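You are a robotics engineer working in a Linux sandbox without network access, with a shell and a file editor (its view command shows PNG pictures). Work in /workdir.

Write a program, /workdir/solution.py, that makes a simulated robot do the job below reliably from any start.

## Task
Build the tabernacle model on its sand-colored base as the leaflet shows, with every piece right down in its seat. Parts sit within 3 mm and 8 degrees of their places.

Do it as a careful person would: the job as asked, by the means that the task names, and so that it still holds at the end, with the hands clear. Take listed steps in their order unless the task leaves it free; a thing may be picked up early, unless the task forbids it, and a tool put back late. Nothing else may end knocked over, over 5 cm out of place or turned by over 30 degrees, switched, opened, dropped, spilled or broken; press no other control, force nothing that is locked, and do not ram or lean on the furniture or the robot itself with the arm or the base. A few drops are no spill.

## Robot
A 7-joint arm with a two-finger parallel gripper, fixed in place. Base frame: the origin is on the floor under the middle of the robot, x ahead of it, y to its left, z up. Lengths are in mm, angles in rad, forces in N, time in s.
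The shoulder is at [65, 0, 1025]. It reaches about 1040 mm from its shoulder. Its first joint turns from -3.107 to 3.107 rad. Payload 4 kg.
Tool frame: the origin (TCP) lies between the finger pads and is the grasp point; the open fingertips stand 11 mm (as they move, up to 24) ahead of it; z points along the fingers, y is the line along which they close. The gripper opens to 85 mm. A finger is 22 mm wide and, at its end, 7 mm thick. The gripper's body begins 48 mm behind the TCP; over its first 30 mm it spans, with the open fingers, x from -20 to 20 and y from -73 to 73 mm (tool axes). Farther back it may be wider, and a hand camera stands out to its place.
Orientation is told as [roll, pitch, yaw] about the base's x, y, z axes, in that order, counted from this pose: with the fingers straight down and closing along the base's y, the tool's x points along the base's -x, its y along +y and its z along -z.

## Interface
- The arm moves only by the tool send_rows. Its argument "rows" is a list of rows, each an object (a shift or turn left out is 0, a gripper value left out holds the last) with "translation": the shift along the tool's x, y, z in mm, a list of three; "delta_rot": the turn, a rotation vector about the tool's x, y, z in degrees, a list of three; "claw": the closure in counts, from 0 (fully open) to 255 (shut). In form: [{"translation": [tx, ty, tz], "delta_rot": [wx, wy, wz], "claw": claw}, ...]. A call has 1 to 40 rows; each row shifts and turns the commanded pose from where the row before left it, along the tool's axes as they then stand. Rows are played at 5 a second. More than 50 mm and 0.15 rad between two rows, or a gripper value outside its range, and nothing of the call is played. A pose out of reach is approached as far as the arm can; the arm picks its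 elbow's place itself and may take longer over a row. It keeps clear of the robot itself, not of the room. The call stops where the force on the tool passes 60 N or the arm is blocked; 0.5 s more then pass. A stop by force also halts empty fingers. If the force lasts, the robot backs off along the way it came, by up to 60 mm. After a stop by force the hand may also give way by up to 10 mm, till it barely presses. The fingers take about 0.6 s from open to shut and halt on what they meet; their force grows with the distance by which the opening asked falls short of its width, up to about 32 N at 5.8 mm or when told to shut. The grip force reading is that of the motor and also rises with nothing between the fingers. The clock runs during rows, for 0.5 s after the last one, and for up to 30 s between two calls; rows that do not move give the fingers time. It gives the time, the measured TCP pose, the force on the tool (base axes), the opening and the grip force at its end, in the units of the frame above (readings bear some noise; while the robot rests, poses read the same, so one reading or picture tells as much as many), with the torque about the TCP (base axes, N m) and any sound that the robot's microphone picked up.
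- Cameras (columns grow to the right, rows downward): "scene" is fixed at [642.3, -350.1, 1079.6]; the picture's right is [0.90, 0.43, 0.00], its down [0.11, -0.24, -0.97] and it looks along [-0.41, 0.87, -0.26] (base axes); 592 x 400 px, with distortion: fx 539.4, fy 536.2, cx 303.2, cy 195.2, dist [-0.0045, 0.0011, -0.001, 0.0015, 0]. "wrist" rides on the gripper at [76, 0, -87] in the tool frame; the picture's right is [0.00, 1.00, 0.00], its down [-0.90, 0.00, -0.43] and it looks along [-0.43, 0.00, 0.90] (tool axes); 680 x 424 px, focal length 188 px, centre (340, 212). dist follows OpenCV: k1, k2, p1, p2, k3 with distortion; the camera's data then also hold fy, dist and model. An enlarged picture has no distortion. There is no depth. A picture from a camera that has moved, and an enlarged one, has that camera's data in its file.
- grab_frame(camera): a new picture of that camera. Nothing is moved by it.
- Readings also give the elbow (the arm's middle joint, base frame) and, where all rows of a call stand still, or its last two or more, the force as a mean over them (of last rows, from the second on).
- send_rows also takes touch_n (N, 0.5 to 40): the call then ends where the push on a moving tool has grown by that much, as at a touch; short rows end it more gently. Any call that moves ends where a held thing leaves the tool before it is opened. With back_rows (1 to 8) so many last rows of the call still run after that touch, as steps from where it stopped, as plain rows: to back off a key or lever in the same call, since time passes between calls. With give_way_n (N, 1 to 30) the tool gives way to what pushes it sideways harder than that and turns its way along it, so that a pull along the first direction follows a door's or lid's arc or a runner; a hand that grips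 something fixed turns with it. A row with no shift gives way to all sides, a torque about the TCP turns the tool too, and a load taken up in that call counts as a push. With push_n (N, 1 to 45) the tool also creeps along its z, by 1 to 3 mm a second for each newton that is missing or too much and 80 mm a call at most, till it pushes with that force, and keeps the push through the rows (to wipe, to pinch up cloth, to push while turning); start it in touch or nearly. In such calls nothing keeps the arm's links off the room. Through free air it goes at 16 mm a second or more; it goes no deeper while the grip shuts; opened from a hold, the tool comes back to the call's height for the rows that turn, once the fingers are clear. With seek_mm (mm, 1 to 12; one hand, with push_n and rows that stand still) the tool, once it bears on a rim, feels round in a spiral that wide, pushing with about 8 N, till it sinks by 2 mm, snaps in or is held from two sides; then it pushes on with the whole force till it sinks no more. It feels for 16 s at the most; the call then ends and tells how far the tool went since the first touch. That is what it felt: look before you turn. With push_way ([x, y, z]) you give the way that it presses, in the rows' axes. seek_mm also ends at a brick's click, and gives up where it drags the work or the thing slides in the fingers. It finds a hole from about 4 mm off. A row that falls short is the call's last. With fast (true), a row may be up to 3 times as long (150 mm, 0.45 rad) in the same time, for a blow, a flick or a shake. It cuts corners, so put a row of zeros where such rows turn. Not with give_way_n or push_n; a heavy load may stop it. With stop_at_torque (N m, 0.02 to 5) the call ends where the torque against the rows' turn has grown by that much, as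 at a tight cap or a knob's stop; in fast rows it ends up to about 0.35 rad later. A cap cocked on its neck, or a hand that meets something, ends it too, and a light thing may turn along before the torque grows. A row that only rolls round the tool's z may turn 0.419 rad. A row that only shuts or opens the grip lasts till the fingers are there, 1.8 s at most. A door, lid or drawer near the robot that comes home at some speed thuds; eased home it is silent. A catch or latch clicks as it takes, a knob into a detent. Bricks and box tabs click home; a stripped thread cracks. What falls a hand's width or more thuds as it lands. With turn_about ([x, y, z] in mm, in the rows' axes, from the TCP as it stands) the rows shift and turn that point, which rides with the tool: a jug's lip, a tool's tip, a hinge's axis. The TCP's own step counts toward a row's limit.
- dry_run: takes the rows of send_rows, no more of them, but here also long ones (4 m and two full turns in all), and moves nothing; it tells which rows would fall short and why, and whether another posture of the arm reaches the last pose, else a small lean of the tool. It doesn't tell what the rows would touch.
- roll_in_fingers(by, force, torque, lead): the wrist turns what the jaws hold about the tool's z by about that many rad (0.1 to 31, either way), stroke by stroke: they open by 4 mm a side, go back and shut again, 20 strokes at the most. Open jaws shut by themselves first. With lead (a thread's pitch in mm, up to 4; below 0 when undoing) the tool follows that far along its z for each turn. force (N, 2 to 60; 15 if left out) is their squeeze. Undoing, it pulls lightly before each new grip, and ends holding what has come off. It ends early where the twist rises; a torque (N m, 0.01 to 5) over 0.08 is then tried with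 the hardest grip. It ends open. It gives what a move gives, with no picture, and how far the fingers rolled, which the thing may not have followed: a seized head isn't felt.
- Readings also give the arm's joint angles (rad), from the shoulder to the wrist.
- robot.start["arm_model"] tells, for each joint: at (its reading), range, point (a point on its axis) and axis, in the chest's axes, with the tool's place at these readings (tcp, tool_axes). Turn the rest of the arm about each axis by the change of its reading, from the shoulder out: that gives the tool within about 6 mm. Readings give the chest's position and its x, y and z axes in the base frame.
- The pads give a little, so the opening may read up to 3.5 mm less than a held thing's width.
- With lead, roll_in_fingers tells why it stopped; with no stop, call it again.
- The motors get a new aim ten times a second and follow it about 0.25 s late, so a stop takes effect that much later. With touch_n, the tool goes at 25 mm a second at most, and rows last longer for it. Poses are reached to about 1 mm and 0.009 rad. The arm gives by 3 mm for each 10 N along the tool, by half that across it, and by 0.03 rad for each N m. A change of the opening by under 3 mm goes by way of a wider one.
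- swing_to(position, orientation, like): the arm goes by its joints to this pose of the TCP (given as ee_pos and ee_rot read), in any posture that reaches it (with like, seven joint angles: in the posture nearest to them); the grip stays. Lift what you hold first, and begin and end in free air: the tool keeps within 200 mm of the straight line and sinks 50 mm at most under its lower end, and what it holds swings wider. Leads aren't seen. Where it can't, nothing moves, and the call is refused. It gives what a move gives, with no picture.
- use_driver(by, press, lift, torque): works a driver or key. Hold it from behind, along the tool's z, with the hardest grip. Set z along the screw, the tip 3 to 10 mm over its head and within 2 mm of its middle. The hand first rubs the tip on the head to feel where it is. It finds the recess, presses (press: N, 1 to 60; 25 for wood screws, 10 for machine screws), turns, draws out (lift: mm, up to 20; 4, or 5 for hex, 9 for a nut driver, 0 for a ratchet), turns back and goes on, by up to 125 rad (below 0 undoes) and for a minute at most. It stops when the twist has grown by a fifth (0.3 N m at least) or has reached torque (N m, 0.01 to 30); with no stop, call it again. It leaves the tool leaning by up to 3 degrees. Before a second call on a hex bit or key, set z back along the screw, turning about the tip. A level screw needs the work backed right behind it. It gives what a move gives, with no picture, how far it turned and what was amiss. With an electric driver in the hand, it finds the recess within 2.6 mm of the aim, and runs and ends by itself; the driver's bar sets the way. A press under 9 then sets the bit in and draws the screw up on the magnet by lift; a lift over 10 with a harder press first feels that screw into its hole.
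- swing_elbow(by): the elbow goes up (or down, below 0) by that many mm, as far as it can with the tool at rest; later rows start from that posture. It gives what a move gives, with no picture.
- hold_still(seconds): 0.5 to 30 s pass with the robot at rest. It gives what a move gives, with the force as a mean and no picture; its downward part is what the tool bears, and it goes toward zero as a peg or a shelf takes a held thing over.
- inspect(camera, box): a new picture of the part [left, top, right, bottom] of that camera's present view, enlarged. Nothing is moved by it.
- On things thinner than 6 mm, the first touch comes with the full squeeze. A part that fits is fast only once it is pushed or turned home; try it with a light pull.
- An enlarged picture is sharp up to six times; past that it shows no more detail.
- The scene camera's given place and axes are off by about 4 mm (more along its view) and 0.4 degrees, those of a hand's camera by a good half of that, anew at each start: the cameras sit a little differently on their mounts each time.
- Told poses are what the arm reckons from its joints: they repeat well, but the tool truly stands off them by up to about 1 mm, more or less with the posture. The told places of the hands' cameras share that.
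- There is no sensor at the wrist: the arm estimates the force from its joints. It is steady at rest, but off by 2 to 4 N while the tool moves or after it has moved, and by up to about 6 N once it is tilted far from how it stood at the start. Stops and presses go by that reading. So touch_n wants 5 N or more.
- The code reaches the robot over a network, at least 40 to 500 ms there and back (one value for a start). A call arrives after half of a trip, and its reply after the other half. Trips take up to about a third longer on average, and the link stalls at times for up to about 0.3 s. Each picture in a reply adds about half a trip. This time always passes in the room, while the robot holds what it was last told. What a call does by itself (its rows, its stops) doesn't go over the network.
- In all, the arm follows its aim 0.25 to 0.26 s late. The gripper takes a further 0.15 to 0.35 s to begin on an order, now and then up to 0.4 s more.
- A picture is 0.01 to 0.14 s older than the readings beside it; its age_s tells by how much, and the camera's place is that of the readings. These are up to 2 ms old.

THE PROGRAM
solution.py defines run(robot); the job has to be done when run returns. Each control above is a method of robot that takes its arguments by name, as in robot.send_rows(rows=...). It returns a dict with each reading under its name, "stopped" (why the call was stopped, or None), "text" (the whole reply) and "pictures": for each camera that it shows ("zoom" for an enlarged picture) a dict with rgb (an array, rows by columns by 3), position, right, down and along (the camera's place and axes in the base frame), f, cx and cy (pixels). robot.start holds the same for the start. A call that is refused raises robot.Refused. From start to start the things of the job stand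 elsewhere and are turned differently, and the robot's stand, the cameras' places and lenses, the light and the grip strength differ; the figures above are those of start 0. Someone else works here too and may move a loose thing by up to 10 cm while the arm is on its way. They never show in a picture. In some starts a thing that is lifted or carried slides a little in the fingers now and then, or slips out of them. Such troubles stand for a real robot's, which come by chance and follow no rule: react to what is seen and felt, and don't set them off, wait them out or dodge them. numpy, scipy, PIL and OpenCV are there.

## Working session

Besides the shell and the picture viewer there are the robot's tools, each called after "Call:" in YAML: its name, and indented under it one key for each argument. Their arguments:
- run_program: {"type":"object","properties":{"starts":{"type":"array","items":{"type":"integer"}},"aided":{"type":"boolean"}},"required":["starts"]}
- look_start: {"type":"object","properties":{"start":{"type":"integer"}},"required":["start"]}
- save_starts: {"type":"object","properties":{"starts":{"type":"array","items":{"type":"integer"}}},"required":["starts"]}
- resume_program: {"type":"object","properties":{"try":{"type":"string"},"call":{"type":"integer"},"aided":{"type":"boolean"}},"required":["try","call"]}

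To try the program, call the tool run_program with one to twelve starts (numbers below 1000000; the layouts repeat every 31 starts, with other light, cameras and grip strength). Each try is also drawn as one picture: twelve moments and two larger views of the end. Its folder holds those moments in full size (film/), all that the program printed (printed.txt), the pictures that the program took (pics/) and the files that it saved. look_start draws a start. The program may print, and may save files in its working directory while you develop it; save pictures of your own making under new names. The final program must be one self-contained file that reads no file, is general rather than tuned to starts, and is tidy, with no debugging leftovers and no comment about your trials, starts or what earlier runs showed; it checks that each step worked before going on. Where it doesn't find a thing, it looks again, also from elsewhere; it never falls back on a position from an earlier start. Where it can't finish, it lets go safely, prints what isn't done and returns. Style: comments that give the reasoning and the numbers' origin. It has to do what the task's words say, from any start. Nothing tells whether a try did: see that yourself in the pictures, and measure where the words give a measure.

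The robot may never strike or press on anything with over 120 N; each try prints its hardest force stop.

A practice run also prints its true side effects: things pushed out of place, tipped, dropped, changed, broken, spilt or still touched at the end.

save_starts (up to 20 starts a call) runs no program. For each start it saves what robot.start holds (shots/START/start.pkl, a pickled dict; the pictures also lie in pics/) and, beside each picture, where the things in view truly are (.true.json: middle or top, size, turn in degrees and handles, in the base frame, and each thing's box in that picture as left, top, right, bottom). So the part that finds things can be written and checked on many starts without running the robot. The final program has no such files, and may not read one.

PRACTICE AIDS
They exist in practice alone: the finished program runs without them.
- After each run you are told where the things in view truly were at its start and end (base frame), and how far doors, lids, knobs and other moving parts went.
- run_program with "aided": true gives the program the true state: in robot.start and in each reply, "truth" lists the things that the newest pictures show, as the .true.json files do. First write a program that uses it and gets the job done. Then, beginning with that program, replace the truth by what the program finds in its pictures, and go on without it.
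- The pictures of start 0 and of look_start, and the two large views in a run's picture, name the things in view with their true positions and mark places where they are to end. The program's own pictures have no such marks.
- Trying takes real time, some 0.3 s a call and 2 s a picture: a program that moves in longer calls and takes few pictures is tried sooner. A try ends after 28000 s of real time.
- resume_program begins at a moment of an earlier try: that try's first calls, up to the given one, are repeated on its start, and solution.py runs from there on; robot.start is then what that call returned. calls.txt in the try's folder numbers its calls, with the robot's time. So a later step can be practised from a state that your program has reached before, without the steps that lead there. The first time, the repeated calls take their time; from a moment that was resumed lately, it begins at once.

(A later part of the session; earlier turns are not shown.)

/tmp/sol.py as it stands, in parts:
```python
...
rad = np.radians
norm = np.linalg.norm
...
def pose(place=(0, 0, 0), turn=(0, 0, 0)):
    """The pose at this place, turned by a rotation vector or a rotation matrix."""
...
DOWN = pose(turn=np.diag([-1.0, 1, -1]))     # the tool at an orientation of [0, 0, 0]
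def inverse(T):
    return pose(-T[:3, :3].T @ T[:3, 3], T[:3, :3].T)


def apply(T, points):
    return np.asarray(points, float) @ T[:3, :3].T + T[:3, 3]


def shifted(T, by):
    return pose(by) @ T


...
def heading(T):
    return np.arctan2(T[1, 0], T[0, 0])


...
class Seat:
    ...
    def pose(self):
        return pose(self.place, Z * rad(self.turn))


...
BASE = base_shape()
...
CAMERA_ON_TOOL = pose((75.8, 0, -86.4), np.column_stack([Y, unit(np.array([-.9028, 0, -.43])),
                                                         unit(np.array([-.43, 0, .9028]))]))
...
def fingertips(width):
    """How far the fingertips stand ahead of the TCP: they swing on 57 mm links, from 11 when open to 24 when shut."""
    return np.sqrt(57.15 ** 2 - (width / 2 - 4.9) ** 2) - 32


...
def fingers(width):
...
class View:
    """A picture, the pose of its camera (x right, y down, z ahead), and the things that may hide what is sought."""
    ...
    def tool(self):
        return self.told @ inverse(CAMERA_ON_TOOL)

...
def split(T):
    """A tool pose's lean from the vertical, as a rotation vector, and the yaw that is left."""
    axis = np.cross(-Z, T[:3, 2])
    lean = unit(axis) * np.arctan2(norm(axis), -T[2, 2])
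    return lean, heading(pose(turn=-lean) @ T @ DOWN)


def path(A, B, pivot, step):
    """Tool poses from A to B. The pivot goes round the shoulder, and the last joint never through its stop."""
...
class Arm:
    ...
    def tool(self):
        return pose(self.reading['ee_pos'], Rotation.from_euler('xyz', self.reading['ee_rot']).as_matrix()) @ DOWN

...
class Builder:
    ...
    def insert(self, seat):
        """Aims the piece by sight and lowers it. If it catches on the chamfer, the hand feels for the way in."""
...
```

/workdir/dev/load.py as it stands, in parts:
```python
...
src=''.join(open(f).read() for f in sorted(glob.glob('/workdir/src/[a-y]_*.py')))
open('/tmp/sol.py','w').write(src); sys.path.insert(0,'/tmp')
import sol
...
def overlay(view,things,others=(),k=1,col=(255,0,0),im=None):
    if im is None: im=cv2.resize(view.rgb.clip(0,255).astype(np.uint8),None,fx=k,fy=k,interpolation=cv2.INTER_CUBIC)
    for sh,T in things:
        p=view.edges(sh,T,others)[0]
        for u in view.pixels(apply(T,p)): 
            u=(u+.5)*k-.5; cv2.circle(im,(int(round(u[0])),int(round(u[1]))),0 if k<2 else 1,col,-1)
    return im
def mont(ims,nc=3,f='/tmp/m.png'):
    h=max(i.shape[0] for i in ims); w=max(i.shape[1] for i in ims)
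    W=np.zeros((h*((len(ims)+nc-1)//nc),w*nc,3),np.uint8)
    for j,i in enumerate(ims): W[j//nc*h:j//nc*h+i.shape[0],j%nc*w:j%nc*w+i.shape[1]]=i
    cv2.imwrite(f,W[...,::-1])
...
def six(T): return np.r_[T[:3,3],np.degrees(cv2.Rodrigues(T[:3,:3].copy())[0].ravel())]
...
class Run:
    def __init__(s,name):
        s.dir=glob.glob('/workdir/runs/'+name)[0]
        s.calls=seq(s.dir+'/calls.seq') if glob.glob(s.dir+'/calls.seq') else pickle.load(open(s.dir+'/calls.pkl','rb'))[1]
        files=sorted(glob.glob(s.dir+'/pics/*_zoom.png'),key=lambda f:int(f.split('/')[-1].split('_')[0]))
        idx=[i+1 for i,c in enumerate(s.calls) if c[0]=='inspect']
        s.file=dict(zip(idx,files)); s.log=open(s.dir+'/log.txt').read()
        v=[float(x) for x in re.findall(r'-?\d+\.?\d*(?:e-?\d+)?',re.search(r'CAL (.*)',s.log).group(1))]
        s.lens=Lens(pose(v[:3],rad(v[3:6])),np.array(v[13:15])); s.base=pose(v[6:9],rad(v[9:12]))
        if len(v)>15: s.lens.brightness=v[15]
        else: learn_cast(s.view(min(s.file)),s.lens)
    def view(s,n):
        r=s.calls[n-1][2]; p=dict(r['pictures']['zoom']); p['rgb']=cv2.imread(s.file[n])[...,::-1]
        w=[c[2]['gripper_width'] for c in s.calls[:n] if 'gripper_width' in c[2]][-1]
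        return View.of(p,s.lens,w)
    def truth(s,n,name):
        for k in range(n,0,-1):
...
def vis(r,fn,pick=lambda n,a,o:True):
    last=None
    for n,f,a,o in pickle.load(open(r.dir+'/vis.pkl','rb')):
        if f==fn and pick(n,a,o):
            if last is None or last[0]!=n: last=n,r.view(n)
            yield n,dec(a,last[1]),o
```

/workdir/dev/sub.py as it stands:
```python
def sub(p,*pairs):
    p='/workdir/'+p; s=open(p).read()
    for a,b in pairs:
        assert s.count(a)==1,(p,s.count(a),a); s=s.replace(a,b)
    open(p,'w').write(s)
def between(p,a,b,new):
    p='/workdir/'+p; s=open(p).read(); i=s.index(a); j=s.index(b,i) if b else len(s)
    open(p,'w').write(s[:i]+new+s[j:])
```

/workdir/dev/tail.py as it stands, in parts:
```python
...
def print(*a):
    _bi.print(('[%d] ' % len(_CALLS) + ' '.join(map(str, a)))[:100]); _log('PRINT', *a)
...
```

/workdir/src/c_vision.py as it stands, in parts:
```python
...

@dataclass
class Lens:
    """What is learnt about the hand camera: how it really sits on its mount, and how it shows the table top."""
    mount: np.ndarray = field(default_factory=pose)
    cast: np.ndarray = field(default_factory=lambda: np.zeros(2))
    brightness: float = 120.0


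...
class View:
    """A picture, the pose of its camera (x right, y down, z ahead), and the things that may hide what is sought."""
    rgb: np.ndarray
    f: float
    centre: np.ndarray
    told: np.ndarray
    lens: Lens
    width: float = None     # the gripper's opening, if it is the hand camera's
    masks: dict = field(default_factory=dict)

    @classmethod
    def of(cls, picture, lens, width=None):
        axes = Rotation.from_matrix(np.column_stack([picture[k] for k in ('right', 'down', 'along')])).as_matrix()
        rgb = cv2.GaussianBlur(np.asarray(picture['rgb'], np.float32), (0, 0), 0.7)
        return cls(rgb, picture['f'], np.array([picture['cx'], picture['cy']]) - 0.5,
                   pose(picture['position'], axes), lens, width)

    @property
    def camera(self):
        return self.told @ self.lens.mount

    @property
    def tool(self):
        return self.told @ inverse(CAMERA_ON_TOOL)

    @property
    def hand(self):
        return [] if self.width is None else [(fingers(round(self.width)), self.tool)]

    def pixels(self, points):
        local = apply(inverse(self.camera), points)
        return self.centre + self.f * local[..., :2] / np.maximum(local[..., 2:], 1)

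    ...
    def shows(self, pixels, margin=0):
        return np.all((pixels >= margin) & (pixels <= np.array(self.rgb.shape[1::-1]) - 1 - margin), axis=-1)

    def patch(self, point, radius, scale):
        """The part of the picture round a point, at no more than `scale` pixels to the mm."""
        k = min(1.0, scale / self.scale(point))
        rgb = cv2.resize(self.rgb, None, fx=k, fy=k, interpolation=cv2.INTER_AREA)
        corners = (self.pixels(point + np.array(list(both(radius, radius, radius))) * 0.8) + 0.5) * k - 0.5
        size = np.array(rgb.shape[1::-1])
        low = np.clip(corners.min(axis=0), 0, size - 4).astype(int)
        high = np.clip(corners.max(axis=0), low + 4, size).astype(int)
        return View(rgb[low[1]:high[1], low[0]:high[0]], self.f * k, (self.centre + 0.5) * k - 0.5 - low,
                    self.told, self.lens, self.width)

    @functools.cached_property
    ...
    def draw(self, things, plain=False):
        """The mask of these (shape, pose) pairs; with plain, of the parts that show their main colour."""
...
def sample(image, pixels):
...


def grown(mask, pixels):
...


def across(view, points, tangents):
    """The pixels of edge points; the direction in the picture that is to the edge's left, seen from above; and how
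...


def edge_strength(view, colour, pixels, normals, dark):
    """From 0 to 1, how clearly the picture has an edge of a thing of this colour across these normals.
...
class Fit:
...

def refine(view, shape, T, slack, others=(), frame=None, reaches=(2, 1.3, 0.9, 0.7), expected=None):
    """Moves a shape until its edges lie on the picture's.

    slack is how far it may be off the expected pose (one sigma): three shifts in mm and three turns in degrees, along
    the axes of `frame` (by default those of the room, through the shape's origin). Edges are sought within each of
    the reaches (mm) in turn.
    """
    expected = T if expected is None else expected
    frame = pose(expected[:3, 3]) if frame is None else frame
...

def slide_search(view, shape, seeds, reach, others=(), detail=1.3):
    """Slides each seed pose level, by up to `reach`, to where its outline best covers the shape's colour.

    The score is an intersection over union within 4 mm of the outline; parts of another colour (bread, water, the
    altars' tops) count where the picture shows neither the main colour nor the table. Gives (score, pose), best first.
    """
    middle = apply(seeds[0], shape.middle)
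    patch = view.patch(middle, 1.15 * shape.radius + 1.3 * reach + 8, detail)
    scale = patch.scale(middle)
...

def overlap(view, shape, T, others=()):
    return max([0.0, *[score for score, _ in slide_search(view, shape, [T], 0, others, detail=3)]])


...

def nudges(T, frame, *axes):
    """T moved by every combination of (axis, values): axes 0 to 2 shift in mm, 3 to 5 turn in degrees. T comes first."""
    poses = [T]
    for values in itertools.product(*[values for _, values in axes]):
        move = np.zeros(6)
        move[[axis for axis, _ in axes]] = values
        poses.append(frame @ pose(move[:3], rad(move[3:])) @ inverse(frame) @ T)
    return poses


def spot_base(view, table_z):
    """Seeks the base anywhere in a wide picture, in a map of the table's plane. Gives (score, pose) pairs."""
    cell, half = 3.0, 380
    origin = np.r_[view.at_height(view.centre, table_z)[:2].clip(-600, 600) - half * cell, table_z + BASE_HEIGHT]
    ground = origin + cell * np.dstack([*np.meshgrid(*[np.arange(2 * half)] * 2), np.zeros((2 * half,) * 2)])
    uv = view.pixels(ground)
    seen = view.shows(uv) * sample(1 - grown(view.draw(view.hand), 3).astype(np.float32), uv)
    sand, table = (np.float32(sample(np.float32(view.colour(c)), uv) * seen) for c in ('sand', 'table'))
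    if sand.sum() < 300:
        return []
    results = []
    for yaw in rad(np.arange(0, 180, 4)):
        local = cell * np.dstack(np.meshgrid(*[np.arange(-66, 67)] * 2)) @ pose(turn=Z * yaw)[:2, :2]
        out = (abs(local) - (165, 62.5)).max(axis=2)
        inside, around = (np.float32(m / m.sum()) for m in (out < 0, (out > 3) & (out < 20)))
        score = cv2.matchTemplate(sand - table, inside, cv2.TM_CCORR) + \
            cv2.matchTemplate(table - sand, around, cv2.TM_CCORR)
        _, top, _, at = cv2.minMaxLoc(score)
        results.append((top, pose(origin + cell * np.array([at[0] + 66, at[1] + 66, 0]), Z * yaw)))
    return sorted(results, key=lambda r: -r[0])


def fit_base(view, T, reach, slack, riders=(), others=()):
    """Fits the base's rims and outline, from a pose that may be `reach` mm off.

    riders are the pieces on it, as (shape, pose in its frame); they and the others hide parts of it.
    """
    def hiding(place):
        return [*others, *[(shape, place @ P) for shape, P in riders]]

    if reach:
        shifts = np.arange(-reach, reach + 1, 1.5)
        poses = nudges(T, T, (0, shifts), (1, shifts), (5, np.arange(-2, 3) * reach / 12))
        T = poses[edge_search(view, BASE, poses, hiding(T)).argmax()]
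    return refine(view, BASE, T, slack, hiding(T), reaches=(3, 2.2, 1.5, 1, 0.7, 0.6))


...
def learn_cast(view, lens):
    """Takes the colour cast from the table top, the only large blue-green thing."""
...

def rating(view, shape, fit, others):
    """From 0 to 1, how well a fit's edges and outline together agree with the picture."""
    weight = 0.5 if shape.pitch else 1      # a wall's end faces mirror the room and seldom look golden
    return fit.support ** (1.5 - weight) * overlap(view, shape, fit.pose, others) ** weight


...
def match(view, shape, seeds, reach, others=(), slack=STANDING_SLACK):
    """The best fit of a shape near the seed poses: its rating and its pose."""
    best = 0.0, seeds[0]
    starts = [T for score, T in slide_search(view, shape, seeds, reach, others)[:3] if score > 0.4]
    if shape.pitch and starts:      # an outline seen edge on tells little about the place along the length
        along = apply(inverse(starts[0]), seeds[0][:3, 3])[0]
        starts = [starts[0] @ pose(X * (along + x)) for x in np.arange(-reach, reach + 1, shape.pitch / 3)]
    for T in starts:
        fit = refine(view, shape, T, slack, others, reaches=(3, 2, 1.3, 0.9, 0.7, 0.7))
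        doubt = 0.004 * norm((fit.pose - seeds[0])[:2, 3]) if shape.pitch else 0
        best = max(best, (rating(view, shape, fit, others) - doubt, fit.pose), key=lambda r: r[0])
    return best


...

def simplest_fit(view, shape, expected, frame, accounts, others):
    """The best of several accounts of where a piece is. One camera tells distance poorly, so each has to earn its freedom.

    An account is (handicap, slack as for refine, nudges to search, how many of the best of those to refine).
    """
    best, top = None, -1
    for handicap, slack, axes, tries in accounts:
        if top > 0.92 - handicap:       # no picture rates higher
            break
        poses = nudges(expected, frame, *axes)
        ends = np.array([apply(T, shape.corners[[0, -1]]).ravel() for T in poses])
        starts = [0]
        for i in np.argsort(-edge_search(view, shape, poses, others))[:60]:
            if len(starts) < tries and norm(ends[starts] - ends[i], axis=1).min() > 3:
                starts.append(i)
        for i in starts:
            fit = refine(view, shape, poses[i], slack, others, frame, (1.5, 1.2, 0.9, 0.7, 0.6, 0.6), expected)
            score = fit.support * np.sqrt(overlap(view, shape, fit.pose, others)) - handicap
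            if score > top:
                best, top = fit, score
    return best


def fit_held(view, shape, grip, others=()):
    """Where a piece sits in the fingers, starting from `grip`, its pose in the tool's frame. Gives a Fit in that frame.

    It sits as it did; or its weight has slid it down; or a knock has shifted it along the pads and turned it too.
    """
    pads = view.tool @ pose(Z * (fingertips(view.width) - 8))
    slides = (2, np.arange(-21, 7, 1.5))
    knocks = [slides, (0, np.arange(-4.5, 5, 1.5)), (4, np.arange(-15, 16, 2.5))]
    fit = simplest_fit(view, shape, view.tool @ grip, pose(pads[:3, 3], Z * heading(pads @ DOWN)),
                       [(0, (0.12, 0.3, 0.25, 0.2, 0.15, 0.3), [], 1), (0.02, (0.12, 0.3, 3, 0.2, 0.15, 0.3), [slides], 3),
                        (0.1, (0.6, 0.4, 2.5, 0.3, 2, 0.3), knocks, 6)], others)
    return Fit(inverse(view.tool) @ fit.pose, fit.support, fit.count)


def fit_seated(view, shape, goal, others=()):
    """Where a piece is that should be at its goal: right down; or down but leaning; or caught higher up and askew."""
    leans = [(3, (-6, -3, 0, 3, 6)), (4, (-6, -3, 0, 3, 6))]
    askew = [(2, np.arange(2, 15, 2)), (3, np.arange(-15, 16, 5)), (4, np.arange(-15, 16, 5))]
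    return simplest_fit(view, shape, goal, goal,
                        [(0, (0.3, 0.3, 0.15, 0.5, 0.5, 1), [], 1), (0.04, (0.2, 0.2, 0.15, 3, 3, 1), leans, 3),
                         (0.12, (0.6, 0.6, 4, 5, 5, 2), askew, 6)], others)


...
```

```bash
cd /workdir; sed -i "s#open('/tmp/sol.py','w').write(src); sys.path.insert(0,'/tmp')#import tempfile; _d=tempfile.mkdtemp(); open(_d+'/sol.py','w').write(src); sys.path.insert(0,_d)#" dev/load.py; cat > dev/t_held.py <<'E'
from load import *
NM={'CHEST':'ark chest','COVER':'winged ark cover','LAMPSTAND':'lampstand','TABLE':'bread table','INCENSE':'incense altar','BRONZE':'bronze altar','FOOT':'basin foot','BASIN':'basin','PILLAR':'pillar','VEIL':'veil','SCREEN':'door screen','SHORT_WALL':'short wall','LONG_WALL':'long wall'}
def err(r,n,kind,view,P):
    K=getattr(sol,kind); T=view.tool@P; c=apply(T,Z*K.shape.high[2]/2)
    ts=[t for t in (r.calls[n-1][2].get('truth') or []) if t['name']==NM[kind] and norm(np.array(t['centre'])-c)<25]
    if not ts: return None
    t=ts[0]; e=(c-t['centre'])@view.tool[:3,:3]
    return np.r_[e,np.degrees(np.arccos(min(1,T[2,2]))),t['tilt']]
def cases(name):
    r=Run(name)
    for n,f,a,o in pickle.load(open(r.dir+'/vis.pkl','rb')):
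        if f=='fit_held': yield r,n,a[1][1:].split('.')[0],a,o
if __name__=='__main__':
  for name in sys.argv[1:]:
    E=[]
    for r,n,kind,a,o in cases(name):
        rec=r.calls[n-1][2]; p=rec['pictures']['zoom']; axes=Rotation.from_matrix(np.column_stack([p[k] for k in ('right','down','along')])).as_matrix()
        v=View(None,1,None,pose(p['position'],axes),r.lens); e=err(r,n,kind,v,o[0])
        if e is None: continue
        E.append(e)
        if abs(e[3]-e[4])>1.3 or abs(e[2])>2.5 or abs(e[0])>2: print(name[-3:],n,kind,'%.2f'%o[1],e.round(1))
    E=np.array(E); print(name,len(E),'median',np.median(E[:,:3],axis=0),'mad',np.median(abs(E[:,:3]-np.median(E[:,:3],axis=0)),axis=0))
E
cd dev; python3 t_held.py 013_start{0,1,2,4,7,8,9,10,11}; python3 t_held.py 013_start5 | grep -v PILLAR
```

```text
rt0 45 CHEST 0.83 [-0.7 -0.8  3.2  0.7  0. ]
rt0 56 COVER 0.81 [-0.7 -0.2  0.9  1.7  0. ]
rt0 59 COVER 0.78 [-0.7 -0.3  1.   0.   2. ]
013_start0 46 median [-0.21 -0.32  1.3 ] mad [0.4  0.2  0.35]
rt1 55 CHEST 0.85 [-2.1  0.5  2.4  0.2  0. ]
rt1 61 CHEST 0.88 [-2.3 -0.1  2.2  0.3  0. ]
rt1 63 CHEST 0.87 [-1.7  0.2  3.1  0.1  0. ]
rt1 77 COVER 0.77 [-2.1  0.2  1.5  0.2  1. ]
rt1 128 INCENSE 0.85 [-1.1 -1.   2.6  0.3  1. ]
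rt1 142 PILLAR 0.72 [-2.2  1.1  2.9  0.2  1. ]
rt1 145 PILLAR 0.76 [-1.7  0.6  2.7  0.4  0. ]
rt1 148 PILLAR 0.84 [-1.8  1.5  2.6  0.1  0. ]
rt1 162 PILLAR 0.82 [-0.9 -1.   2.7  0.2  0. ]
rt1 179 PILLAR 0.75 [-2.2  0.2  2.1  0.2  0. ]
rt1 182 PILLAR 0.81 [-2.   0.2  2.3  0.3  0. ]
rt1 196 PILLAR 0.75 [-1.4 -1.1  2.6  0.2  0. ]
rt1 199 PILLAR 0.78 [-1.7 -1.3  2.7  0.2  0. ]
rt1 213 VEIL 0.78 [-2.3  0.   1.8  0.3  0. ]
013_start1 28 median [-1.66 -0.09  2.23] mad [0.39 0.31 0.39]
013_start2 48 median [-0.33 -0.07  0.64] mad [0.31 0.34 0.43]
rt4 36 CHEST 0.86 [-0.9 -0.4  3.1  0.6  1. ]
rt4 39 CHEST 0.84 [-0.5 -0.5  2.5  0.3  1. ]
rt4 42 CHEST 0.86 [-0.5 -0.2  2.9  0.2  0. ]
rt4 44 CHEST 0.85 [-0.2 -0.   2.6  0.3  0. ]
rt4 196 VEIL 0.85 [-0.6 -0.2  3.5  0.1  0. ]
rt4 199 VEIL 0.85 [-0.7 -0.4  3.3  0.1  0. ]
rt4 202 VEIL 0.85 [-1.  -0.1  3.2  0.2  0. ]
rt4 216 SCREEN 0.75 [0.1 0.4 2.9 0.4 1. ]
rt4 219 SCREEN 0.78 [ 0.4 -0.3  2.7  0.4  0. ]
rt4 233 BRONZE 0.93 [0.5 0.6 2.5 0.1 0. ]
rt4 301 LONG_WALL 0.86 [-1.   0.6  2.7  0.1  0. ]
rt4 306 LONG_WALL 0.85 [-0.7  1.1  2.9  0.6  0. ]
rt4 318 LONG_WALL 0.70 [-0.8 -0.5  3.   0.6  1. ]
rt4 321 LONG_WALL 0.77 [-1.2 -0.1  2.6  0.3  1. ]
rt4 326 LONG_WALL 0.81 [-1.6 -0.6  2.6  0.9  1. ]
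rt4 354 LONG_WALL 0.68 [-1.1 -0.1  3.1  0.3  0. ]
rt4 357 LONG_WALL 0.64 [-0.7 -1.   3.5  0.1  0. ]
rt4 360 LONG_WALL 0.67 [-0.7 -0.7  2.7  0.1  0. ]
013_start4 49 median [-0.23 -0.05  2.22] mad [0.57 0.4  0.6 ]
rt7 165 PILLAR 0.83 [-0.2 -1.   2.8  0.3  1. ]
rt7 167 PILLAR 0.79 [-0.8 -0.4  2.7  1.3  1. ]
013_start7 53 median [-0.38 -0.61  1.31] mad [0.31 0.39 0.41]
013_start8 47 median [-0.35 -0.29  0.33] mad [0.34 0.27 0.3 ]
rt9 376 LONG_WALL 0.85 [ 3.2  0.2 -1.8  3.5  2. ]
rt9 379 LONG_WALL 0.81 [ 2.9  0.5 -1.7  0.1  2. ]
rt9 382 LONG_WALL 0.76 [ 3.6  0.2 -1.   0.2  2. ]
rt9 384 LONG_WALL 0.77 [ 2.6 -0.4 -0.5  5.5  8. ]
rt9 386 LONG_WALL 0.77 [ 2.9 -0.7 -0.8  5.7  8. ]
rt9 389 LONG_WALL 0.85 [ 2.5 -0.5 -1.1  0.6  3. ]
rt9 391 LONG_WALL 0.85 [ 2.9  0.  -0.2  5.3  7. ]
rt9 393 LONG_WALL 0.80 [ 2.4 -0.7 -0.8  5.6  8. ]
rt9 396 LONG_WALL 0.79 [ 2.1 -0.5 -0.7  0.5  2. ]
013_start9 55 median [ 0.2  -0.44  0.73] mad [0.82 0.25 0.78]
013_start10 45 median [-0.38  1.07  0.88] mad [0.31 0.32 0.39]
t11 217 VEIL 0.75 [-2.1  0.3  1.5  0.2  0. ]
t11 315 LONG_WALL 0.72 [-2.2  0.5  3.4  4.6  3. ]
t11 318 LONG_WALL 0.69 [-2.2  1.   3.   0.9  2. ]
t11 321 LONG_WALL 0.61 [-3.2  0.2  4.   0.5  2. ]
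t11 323 LONG_WALL 0.65 [-2.2  0.5  2.5 15.1 17. ]
t11 325 LONG_WALL 0.55 [-2.6  0.4  3.1 15.  17. ]
t11 328 LONG_WALL 0.69 [ 0.4  0.3 -6.1 13.6  6. ]
t11 330 LONG_WALL 0.69 [ 0.5  0.7 -5.8 13.6  6. ]
t11 333 LONG_WALL 0.58 [ 0.5  1.  -6.1  0.3  8. ]
t11 340 LONG_WALL 0.64 [ 1.5  1.  -5.9  0.3  8. ]
013_start11 45 median [-1.04  0.27  1.13] mad [0.48 0.38 0.53]
rt5 332 VEIL 0.76 [-1.   2.1  1.5  0.5  2. ]
rt5 346 SCREEN 0.83 [-1.1  2.   0.8  0.4  2. ]
rt5 349 SCREEN 0.88 [-0.8  1.5  1.3  0.4  2. ]
rt5 506 LONG_WALL 0.74 [-0.8  0.7  2.6  1.9  1. ]
rt5 509 LONG_WALL 0.77 [-2.5  0.7  1.3  1.4  2. ]
013_start5 79 median [-0.77  0.88  1.24] mad [0.84 0.29 1.36]
```

```bash
cd /workdir; cat > solution.py <<'E'
import numpy as np, pickle
def run(robot):
    s=robot.grab_frame(camera='scene')['pictures']['scene']
    p=np.array(robot.start['ee_pos'])+[0,0,-50]-np.array(s['position'])
    u=s['cx']+s['f']*(p@s['right'])/(p@s['along']); v=s['cy']+s['f']*(p@s['down'])/(p@s['along'])
    o=robot.inspect(camera='scene',box=[int(u-59),int(v-40),int(u+59),int(v+40)])
    w=robot.inspect(camera='wrist',box=[170,106,510,318])
    print(u,v,{k:x for k,x in o['pictures']['zoom'].items() if k!='rgb'},o['pictures']['zoom']['rgb'].shape,[t for t in o['truth'] if t['centre'][2]>830])
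E
```

```text
(no output)
```

Call:
resume_program:
  try: "013_start9"
  call: 376
  aided: true

```text
start 9: the program ran to its end; ended at 807 s after 3 calls; force stops 0; side effects: tb wall2 is still touched; picture: runs/015_start9/film.png
truly, at the start (base frame, mm): tabernacle base middle [396.0, 497.0, 749.0], turned -42.0 degrees; long wall middle [164.0, 632.0, 784.0], turned -44.0 degrees; long wall middle [194.0, 663.0, 784.0], turned -44.0 degrees; long wall middle [223.0, 693.0, 784.0], turned -44.0 degrees; long wall middle [252.0, 723.0, 784.0], turned -44.0 degrees; short wall middle [135.0, 602.0, 784.0], turned -44.0 degrees; pillar middle [532.0, 260.0, 786.0], turned -30.0 degrees; pillar middle [554.0, 298.0, 786.0], turned -30.0 degrees; veil middle [77.0, 542.0, 776.0], turned -44.0 degrees; pillar middle [576.0, 336.0, 786.0], turned -30.0 degrees; pillar middle [598.0, 375.0, 786.0], turned -30.0 degrees; door screen middle [106.0, 572.0, 776.0], turned -44.0 degrees; ark chest middle [178.0, 505.0, 755.0], turned 21.0 degrees; winged ark cover middle [218.0, 361.0, 755.0], turned -49.0 degrees; incense altar middle [268.0, 253.0, 760.0], turned -137.0 degrees; bronze altar middle [363.0, 295.0, 758.0], turned -40.0 degrees
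truly, at the end (base frame, mm): tabernacle base middle [395.0, 496.0, 749.0], turned -42.0 degrees; long wall middle [350.0, 599.0, 786.0], turned -42.0 degrees; long wall middle [425.0, 531.0, 786.0], turned 138.0 degrees; long wall middle [289.0, 531.0, 884.0], turned -42.0 degrees; long wall middle [252.0, 723.0, 784.0], turned -44.0 degrees; short wall middle [286.0, 597.0, 786.0], turned -132.0 degrees; pillar middle [354.0, 572.0, 788.0], turned 2.0 degrees; pillar middle [315.0, 530.0, 788.0], turned 12.0 degrees; veil middle [334.0, 552.0, 794.0], turned -133.0 degrees; pillar middle [445.0, 490.0, 788.0], turned -21.0 degrees; pillar middle [406.0, 447.0, 788.0], turned 17.0 degrees; door screen middle [425.0, 469.0, 794.0], turned -133.0 degrees; ark chest middle [310.0, 574.0, 763.0], turned -43.0 degrees; winged ark cover middle [310.0, 575.0, 787.0], turned -42.0 degrees; incense altar middle [356.0, 532.0, 768.0], turned -43.0 degrees; bronze altar middle [495.0, 406.0, 766.0], turned -132.0 degrees
214.21833861009134 206.965758938379 {'position': array([-376.3,  877.3, 1128.3]), 'right': array([-0.6067, -0.7949,  0.    ]), 'down': array([-0.2324,  0.1774, -0.9563]), 'along': array([ 0.7602, -0.5802, -0.2923]), 'f': 2641.3, 'cx': 738.2, 'cy': 145.2, 'age_s': 0.054} (399, 592, 3) [{'name': 'long wall', 'centre': [289.0, 531.0, 884.0], 'size': [100.0, 7.0, 76.0], 'yaw': -42.0, 'tilt': 2, 'foot_top_z': [844.0, 923.0]}]
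```

```bash
cd /workdir; ls runs/015_start9/pics; python3 - <<'E'
import sys; sys.path.insert(0,'dev')
from load import *
F=sorted(glob.glob('runs/015_start9/pics/*.png'))[-3:]
mont([cv2.imread(f)[...,::-1] for f in F],2)
for s in range(20):
    st=pickle.load(open('shots/%d/start.pkl'%s,'rb'))['pictures']['scene']
    tr=json.load(open(glob.glob('shots/%d/pics/*scene*.true.json'%s)[0]))
    tr=tr if isinstance(tr,list) else tr.get('things',tr)
    b=[t for t in tr if t['name']=='tabernacle base']
    if b:
        c=np.array(b[0].get('centre',b[0].get('middle'))); B=pose(c,Z*rad(b[0]['yaw'])); e=apply(inverse(B),st['position']); print(s,e.round(0),round(st['f']),end=' | ')
E
```

```text
428_zoom.json
428_zoom.png
429_scene.json
429_scene.png
430_zoom.json
430_zoom.png
431_zoom.json
431_zoom.png
0 [ 758. -478.  331.] 539 | 1 [ 802. -340.  478.] 502 | 2 [-635. -608.  502.] 544 | 3 [ 971. -625.  606.] 544 | 4 [ 766. -234.  429.] 543 | 5 [ 788. -191.  499.] 529 | 6 [ 757. -344.  471.] 520 | 7 [ 619. -627.  411.] 544 | 8 [-896. -259.  346.] 467 | 9 [-828. -234.  379.] 533 | 10 [825. -99. 400.] 528 | 11 [ 723. -569.  298.] 544 | 12 [ 829. -156.  336.] 544 | 13 [ 802. -408.  492.] 543 | 14 [ 772. -445.  365.] 522 | 15 [ 790. -304.  507.] 510 | 16 [ 828. -133.  347.] 458 | 17 [ 696. -552.  526.] 525 | 18 [ 853. -295.  314.] 502 | 19 [ 660. -672.  474.] 544 | 
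```

View /tmp/m.png

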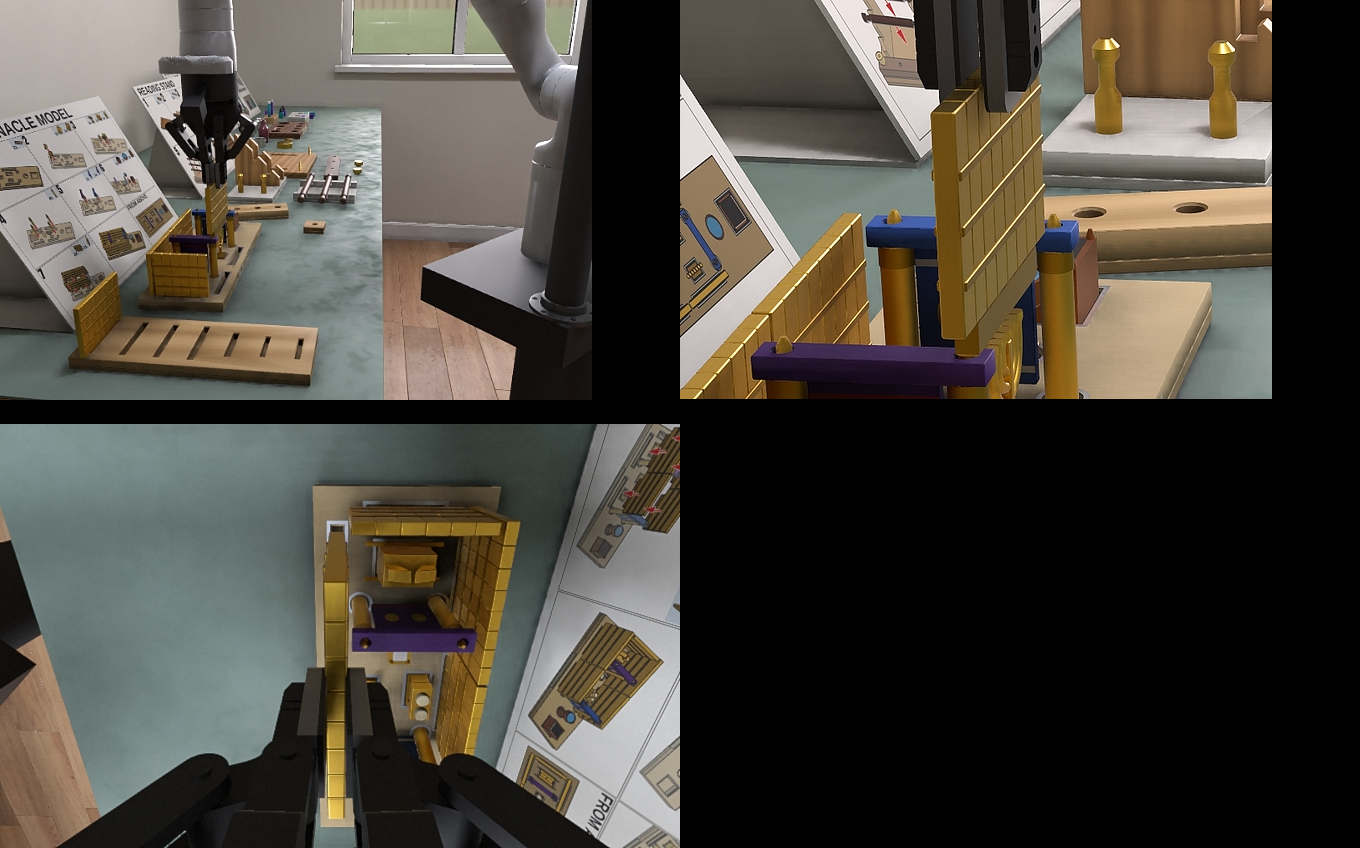

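```bash
cd /workdir; cp -r src /workdir/dev/src_v2; cd dev; python3 - <<'E'
from sub import *
V='src/c_vision.py'
sub(V,('''    """What is learnt about the hand camera: how it really sits on its mount, and how it shows the table top."""''',
'''    """What is learnt about a camera: how it really sits on its mount, and how it shows the table top."""'''),
('''    """A picture, the pose of its camera (x right, y down, z ahead), and the things that may hide what is sought."""''',
'''    """A picture, the pose of its camera (x right, y down, z ahead), and the hand as it stood."""'''),
('''    width: float = None     # the gripper's opening, if it is the hand camera's
''','''    tool: np.ndarray
    width: float            # the gripper's opening
'''),
('''    def of(cls, picture, lens, width=None):
        axes = Rotation.from_matrix(np.column_stack([picture[k] for k in ('right', 'down', 'along')])).as_matrix()
        rgb = cv2.GaussianBlur(np.asarray(picture['rgb'], np.float32), (0, 0), 0.7)
        return cls(rgb, picture['f'], np.array([picture['cx'], picture['cy']]) - 0.5,
                   pose(picture['position'], axes), lens, width)
''','''    def of(cls, picture, lens, tool, width):
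        rgb = cv2.GaussianBlur(np.asarray(picture['rgb'], np.float32), (0, 0), 0.7)
        centre = np.array([picture['cx'], picture['cy']]) - 0.5
        return cls(rgb, picture['f'], centre, camera_of(picture), lens, tool, width)
'''),
('''    @property
    def tool(self):
        return self.told @ inverse(CAMERA_ON_TOOL)

    @property
    def hand(self):
        return [] if self.width is None else [(fingers(round(self.width)), self.tool)]
''','''    @property
    def hand(self):
        return [(fingers(round(self.width)), self.tool)]
'''),
('''        return View(rgb[low[1]:high[1], low[0]:high[0]], self.f * k, (self.centre + 0.5) * k - 0.5 - low,
                    self.told, self.lens, self.width)
''','''        return replace(self, rgb=rgb[low[1]:high[1], low[0]:high[0]], f=self.f * k,
                       centre=(self.centre + 0.5) * k - 0.5 - low, masks={})
'''),
('''@dataclass
class View:''','''def camera_of(picture):
    axes = np.column_stack([picture[k] for k in ('right', 'down', 'along')])
    return pose(picture['position'], Rotation.from_matrix(axes).as_matrix())


@dataclass
class View:'''))
between(V,'def refine(','def slide_search(','''class Trace:
    """The places in one picture where a shape's edges are found, within `reach` mm of where a pose puts them."""

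    def __init__(self, view, shape, T, edges, reach):
        self.view, (self.points, tangents, dark) = view, edges
        scale = view.scale(apply(T, shape.middle))
        uv, self.normals, self.counts = across(view, apply(T, self.points), tangents @ T[:3, :3].T)
        sweep = max(reach * scale, 2)
        steps = np.arange(-np.ceil(sweep) - 1, np.ceil(sweep) + 1.1, 0.5)
        strength = edge_strength(view, shape.colour, uv[:, None] + steps[:, None] * self.normals[:, None],
                                 self.normals[:, None], dark[:, None])
        before, here, after = strength[:, :-2], strength[:, 1:-1], strength[:, 2:]
        peaks = here * ((here >= before) & (here > after))
        best = np.arange(len(uv)), (peaks * np.exp(-0.5 * (steps[1:-1] / sweep) ** 2)).argmax(axis=1)
        curve = np.minimum(before[best] - 2 * here[best] + after[best], -1e-6)
        offset = steps[1:-1][best[1]] + np.clip(0.25 * (before[best] - after[best]) / curve, -0.3, 0.3)
        self.found, self.trust = uv + offset[:, None] * self.normals, np.clip((peaks[best] - 0.2) / 0.3, 0, 1)
        self.outlier, self.noise = 0.35 * sweep / scale, max(0.4, 0.8 / scale)

    def misses(self, T, frame):
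        """How far each point is off in mm, how that changes with the six moves in `frame`, and its weight."""
        view, points = self.view, apply(T, self.points)
        local = apply(inverse(view.camera), points)
        miss = ((self.found - view.pixels(points)) * self.normals).sum(axis=1) * local[:, 2] / view.f
        pull = np.c_[self.normals, -(self.normals * local[:, :2]).sum(axis=1) / local[:, 2]]
        pull = pull @ view.camera[:3, :3].T @ frame[:3, :3]
        # Neighbouring points err together, so each counts as if good to 0.5 mm only.
        weight = self.counts * self.trust / (1 + (miss / self.outlier) ** 2) / 0.5 ** 2
        return miss, np.c_[pull, np.cross(apply(inverse(frame), points), pull)], weight

    def borne_out(self, T):
        return self.trust * np.exp(-0.5 * (self.misses(T, T)[0] / self.noise) ** 2)


def refine(views, shape, T, slack, others=(), frame=None, reaches=(2, 1.3, 0.9, 0.7), expected=None, drift=0.3):
    """Moves a shape until its edges lie on those of the pictures.

    slack is how far it may be off the expected pose (one sigma): three shifts in mm and three turns in degrees, along
    the axes of `frame` (by default those of the room, through the shape's origin). Edges are sought within each of
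    the reaches (mm) in turn. The arm's reckoning errs with its posture, so each picture after the first may be
    shifted as a whole, by about `drift` mm.
    """
    expected = T if expected is None else expected
    frame = pose(expected[:3, 3]) if frame is None else frame
    stiffness = np.diag(np.r_[slack[:3], rad(slack[3:]), 1e-3, 1e-3, [drift] * 2 * (len(views) - 1)] ** -2.0)
    drifts = np.zeros((len(views), 2))

    def seen_in(k):
        return shifted(T, views[k].camera[:3, :2] @ drifts[k])

    for turn, reach in enumerate(reaches):
        if turn % 2 == 0:
            edges = [view.edges(shape, T, others) for view in views]
        traces = {k: Trace(view, shape, seen_in(k), edges[k], reach)
                  for k, view in enumerate(views) if len(edges[k][0]) >= 12}
        if not traces:
            return Fit(T)
        for _ in range(4):
            moved = inverse(frame) @ T @ inverse(expected) @ frame
            matrix, pull = stiffness, -stiffness @ np.r_[moved[:3, 3], cv2.Rodrigues(moved[:3, :3])[0][:, 0], *drifts]
            for k, trace in traces.items():
                miss, rates, weight = trace.misses(seen_in(k), frame)
                rates = np.c_[rates, np.kron(np.eye(len(views))[k], trace.normals)]
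                matrix, pull = matrix + rates.T * weight @ rates, pull + rates.T * weight @ miss
            step = np.linalg.solve(matrix, pull)
            T, drifts = frame @ pose(step[:3], step[3:6]) @ inverse(frame) @ T, drifts + step[6:].reshape(-1, 2)
    borne_out = np.concatenate([trace.borne_out(seen_in(k)) for k, trace in traces.items()])
    return Fit(T, np.average(borne_out, weights=np.concatenate([t.counts for t in traces.values()])), len(borne_out))


''')
between(V,'def overlap(','def nudges(','''def overlap(views, shape, T, others=()):
    scores = [score for view in views for score, _ in slide_search(view, shape, [T], 0, others, detail=3)]
    return max(0.0, np.mean(scores or 0))


def edge_search(view, shape, poses, others=()):
    """Scores poses that lie near the first by the edges under them, coarsely. Gives the scores."""
    middle = apply(poses[0], shape.middle)
    patch = view.patch(middle, shape.radius + 40, 1.5)
    points, tangents, dark = patch.edges(shape, poses[0], others)
    if len(points) < 12:
        return np.zeros(len(poses))
    pick = np.linspace(0, len(points) - 1, min(len(points), 240)).astype(int)
    poses = np.array(poses)
    turned = poses[:, :3, :3].transpose(0, 2, 1)
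    uv, normals, counts = across(patch, points[pick] @ turned + poses[:, None, :3, 3], tangents[pick] @ turned)
    return np.average(edge_strength(patch, shape.colour, uv, normals, dark[pick]) * patch.shows(uv), 1, counts)


''')
sub(V,('def spot_base(view, table_z):','def spot_base(view, table_z, others=()):'),
('sample(1 - grown(view.draw(view.hand), 3).astype(np.float32), uv)','sample(np.float32(1 - grown(view.draw([*view.hand, *others]), 3)), uv)'),
('return refine(view, BASE, T, slack,','return refine([view], BASE, T, slack,'),
('def rating(view, shape, fit, others):','def rating(views, shape, fit, others):'),
('agree with the picture."""\n    weight','agree with the pictures."""\n    weight'),
('overlap(view, shape, fit.pose, others) ** weight','overlap(views, shape, fit.pose, others) ** weight'),
('fit = refine(view, shape, T, slack, others, reaches=(3, 2, 1.3, 0.9, 0.7, 0.7))','fit = refine([view], shape, T, slack, others, reaches=(3, 2, 1.3, 0.9, 0.7, 0.7))'),
('rating(view, shape, fit, others) - doubt','rating([view], shape, fit, others) - doubt'),
('def simplest_fit(view, shape,','def simplest_fit(views, shape,'),
('np.argsort(-edge_search(view, shape, poses, others))[:60]','np.argsort(-sum(edge_search(view, shape, poses, others) for view in views))[:60]'),
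('''            fit = refine(view, shape, poses[i], slack, others, frame, (1.5, 1.2, 0.9, 0.7, 0.6, 0.6), expected)
            score = fit.support * np.sqrt(overlap(view, shape, fit.pose, others)) - handicap''',
'''            fit = refine(views, shape, poses[i], slack, others, frame, (2, 1.4, 1, 0.7, 0.6, 0.6), expected, drift=1)
            score = fit.support * np.sqrt(overlap(views, shape, fit.pose, others)) - handicap'''),
('return simplest_fit(view, shape, goal, goal,','return simplest_fit([view], shape, goal, goal,'))
between(V,'def fit_held(','def fit_seated(','''def fit_held(views, shape, grip, others=()):
    """Where a piece sits in the fingers, starting from `grip`, its pose in the tool's frame. Gives a Fit in that frame.

    It sits as it did; or its weight has slid it down; or it has also turned on the pads, and shifted along them.
    """
    tool = views[0].tool
    pads = pose(apply(tool, Z * (fingertips(views[0].width) - 8)), Z * heading(tool @ pose(turn=Z * np.pi / 2)) + Z * np.pi / 2)
    slides = (2, np.arange(-21, 7, 1.5))
    knocks = [slides, (0, np.arange(-4.5, 5, 1.5)), (4, np.arange(-15, 16, 2.5))]
    accounts = [(0, (0.12, 0.3, 0.25, 0.2, 0.15, 0.3), [], 1),
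                (0.02, (0.12, 0.3, 3, 0.2, 0.15, 0.3), [slides], 3),
                (0.05, (0.6, 0.4, 2.5, 0.3, 2, 0.3), knocks, 6)]
    fit = simplest_fit(views, shape, tool @ grip, pads, accounts, others)
    return replace(fit, pose=inverse(tool) @ fit.pose)


''')
sub(V,("Z * heading(tool @ pose(turn=Z * np.pi / 2)) + Z * np.pi / 2)","Z * np.arctan2(-tool[0, 1], tool[1, 1]))"))
sub('dev/load.py',("        return View.of(p,s.lens,w)\n","""        cam=s.calls[n-1][1]['camera']
        if cam=='scene':
            rec=[c[2] for c in s.calls[:n] if 'ee_pos' in c[2]][-1]
            return View.of(p,s.scene,pose(rec['ee_pos'],Rotation.from_euler('xyz',rec['ee_rot']).as_matrix())@DOWN,w)
        return View.of(p,s.lens,camera_of(p)@inverse(CAMERA_ON_TOOL),w)
"""),("        if len(v)>15:","""        m=re.search(r'SCENE (.*)',s.log)
        if m:
            u=[float(x) for x in re.findall(r'-?\\d+\\.?\\d*(?:e-?\\d+)?',m.group(1))]; s.scene=Lens(pose(u[:3],rad(u[3:6])),np.array(u[6:8]),u[8])
        if len(v)>15:"""))
E
cat > /tmp/t.py <<'E'
import sys; sys.path.insert(0,'/workdir/dev')
from load import *
r=Run('013_start9'); d='/workdir/runs/015_start9/pics/'
def pic(n):
    p=json.load(open(d+n+'.json')); p['rgb']=cv2.imread(d+n+'.png')[...,::-1]; return p
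print(json.load(open(d+'430_zoom.json')).keys())
n,a,o=next(vis(r,'fit_held',lambda n,a,o:n==376)); v=a[0]
sc=Lens(); p=pic('429_scene'); wide=View.of(p,sc,v.tool,v.width); learn_cast(wide,sc); print(sc)
z=View.of(pic('430_zoom'),sc,v.tool,v.width)
n,b,ob=next(vis(r,'fit_base',lambda n,a,o:n==376))
f=fit_base(wide,ob[0],12,(5,5,5,.4,.4,.4),b[4],b[5]); print(f.support,f.count,six(inverse(ob[0])@f.pose))
sc.mount=inverse(wide.told)@ob[0]@inverse(f.pose)@wide.told
ims=[]
for vs in ([v],[v,z]):
    t=time.time(); h=fit_held(vs,a[1],a[2],a[3]); T=v.tool@h.pose
    print(h.support,h.count,six(h.pose@inverse(a[2])),apply(T,Z*37.5),np.degrees(np.arccos(T[2,2])),time.time()-t)
    ims.append(overlay(z,[(a[1],T)],a[3]))
mont(ims,2)
E
python3 /tmp/t.py
```

```text
dict_keys(['position', 'right', 'down', 'along', 'f', 'cx', 'cy', 'age_s'])
Lens(mount=array([[1., 0., 0., 0.],
       [0., 1., 0., 0.],
       [0., 0., 1., 0.],
       [0., 0., 0., 1.]]), cast=array([ 0.04, -0.01]), brightness=np.float32(128.01996))
0.5242239839953416 334 [ 6.45 -4.    3.72 -0.34 -0.2  -0.36]
0.8502082879847241 170 [-0.29 -0.3   4.29  0.01  3.55  0.05] [286.86 533.19 884.69] 3.4050701625318824 1.027087926864624
0.8208830392643324 312 [-1.8  -0.37  6.61 -0.05  2.56 -0.03] [288.6  531.62 882.44] 2.4099380176552754 1.8429749011993408
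```

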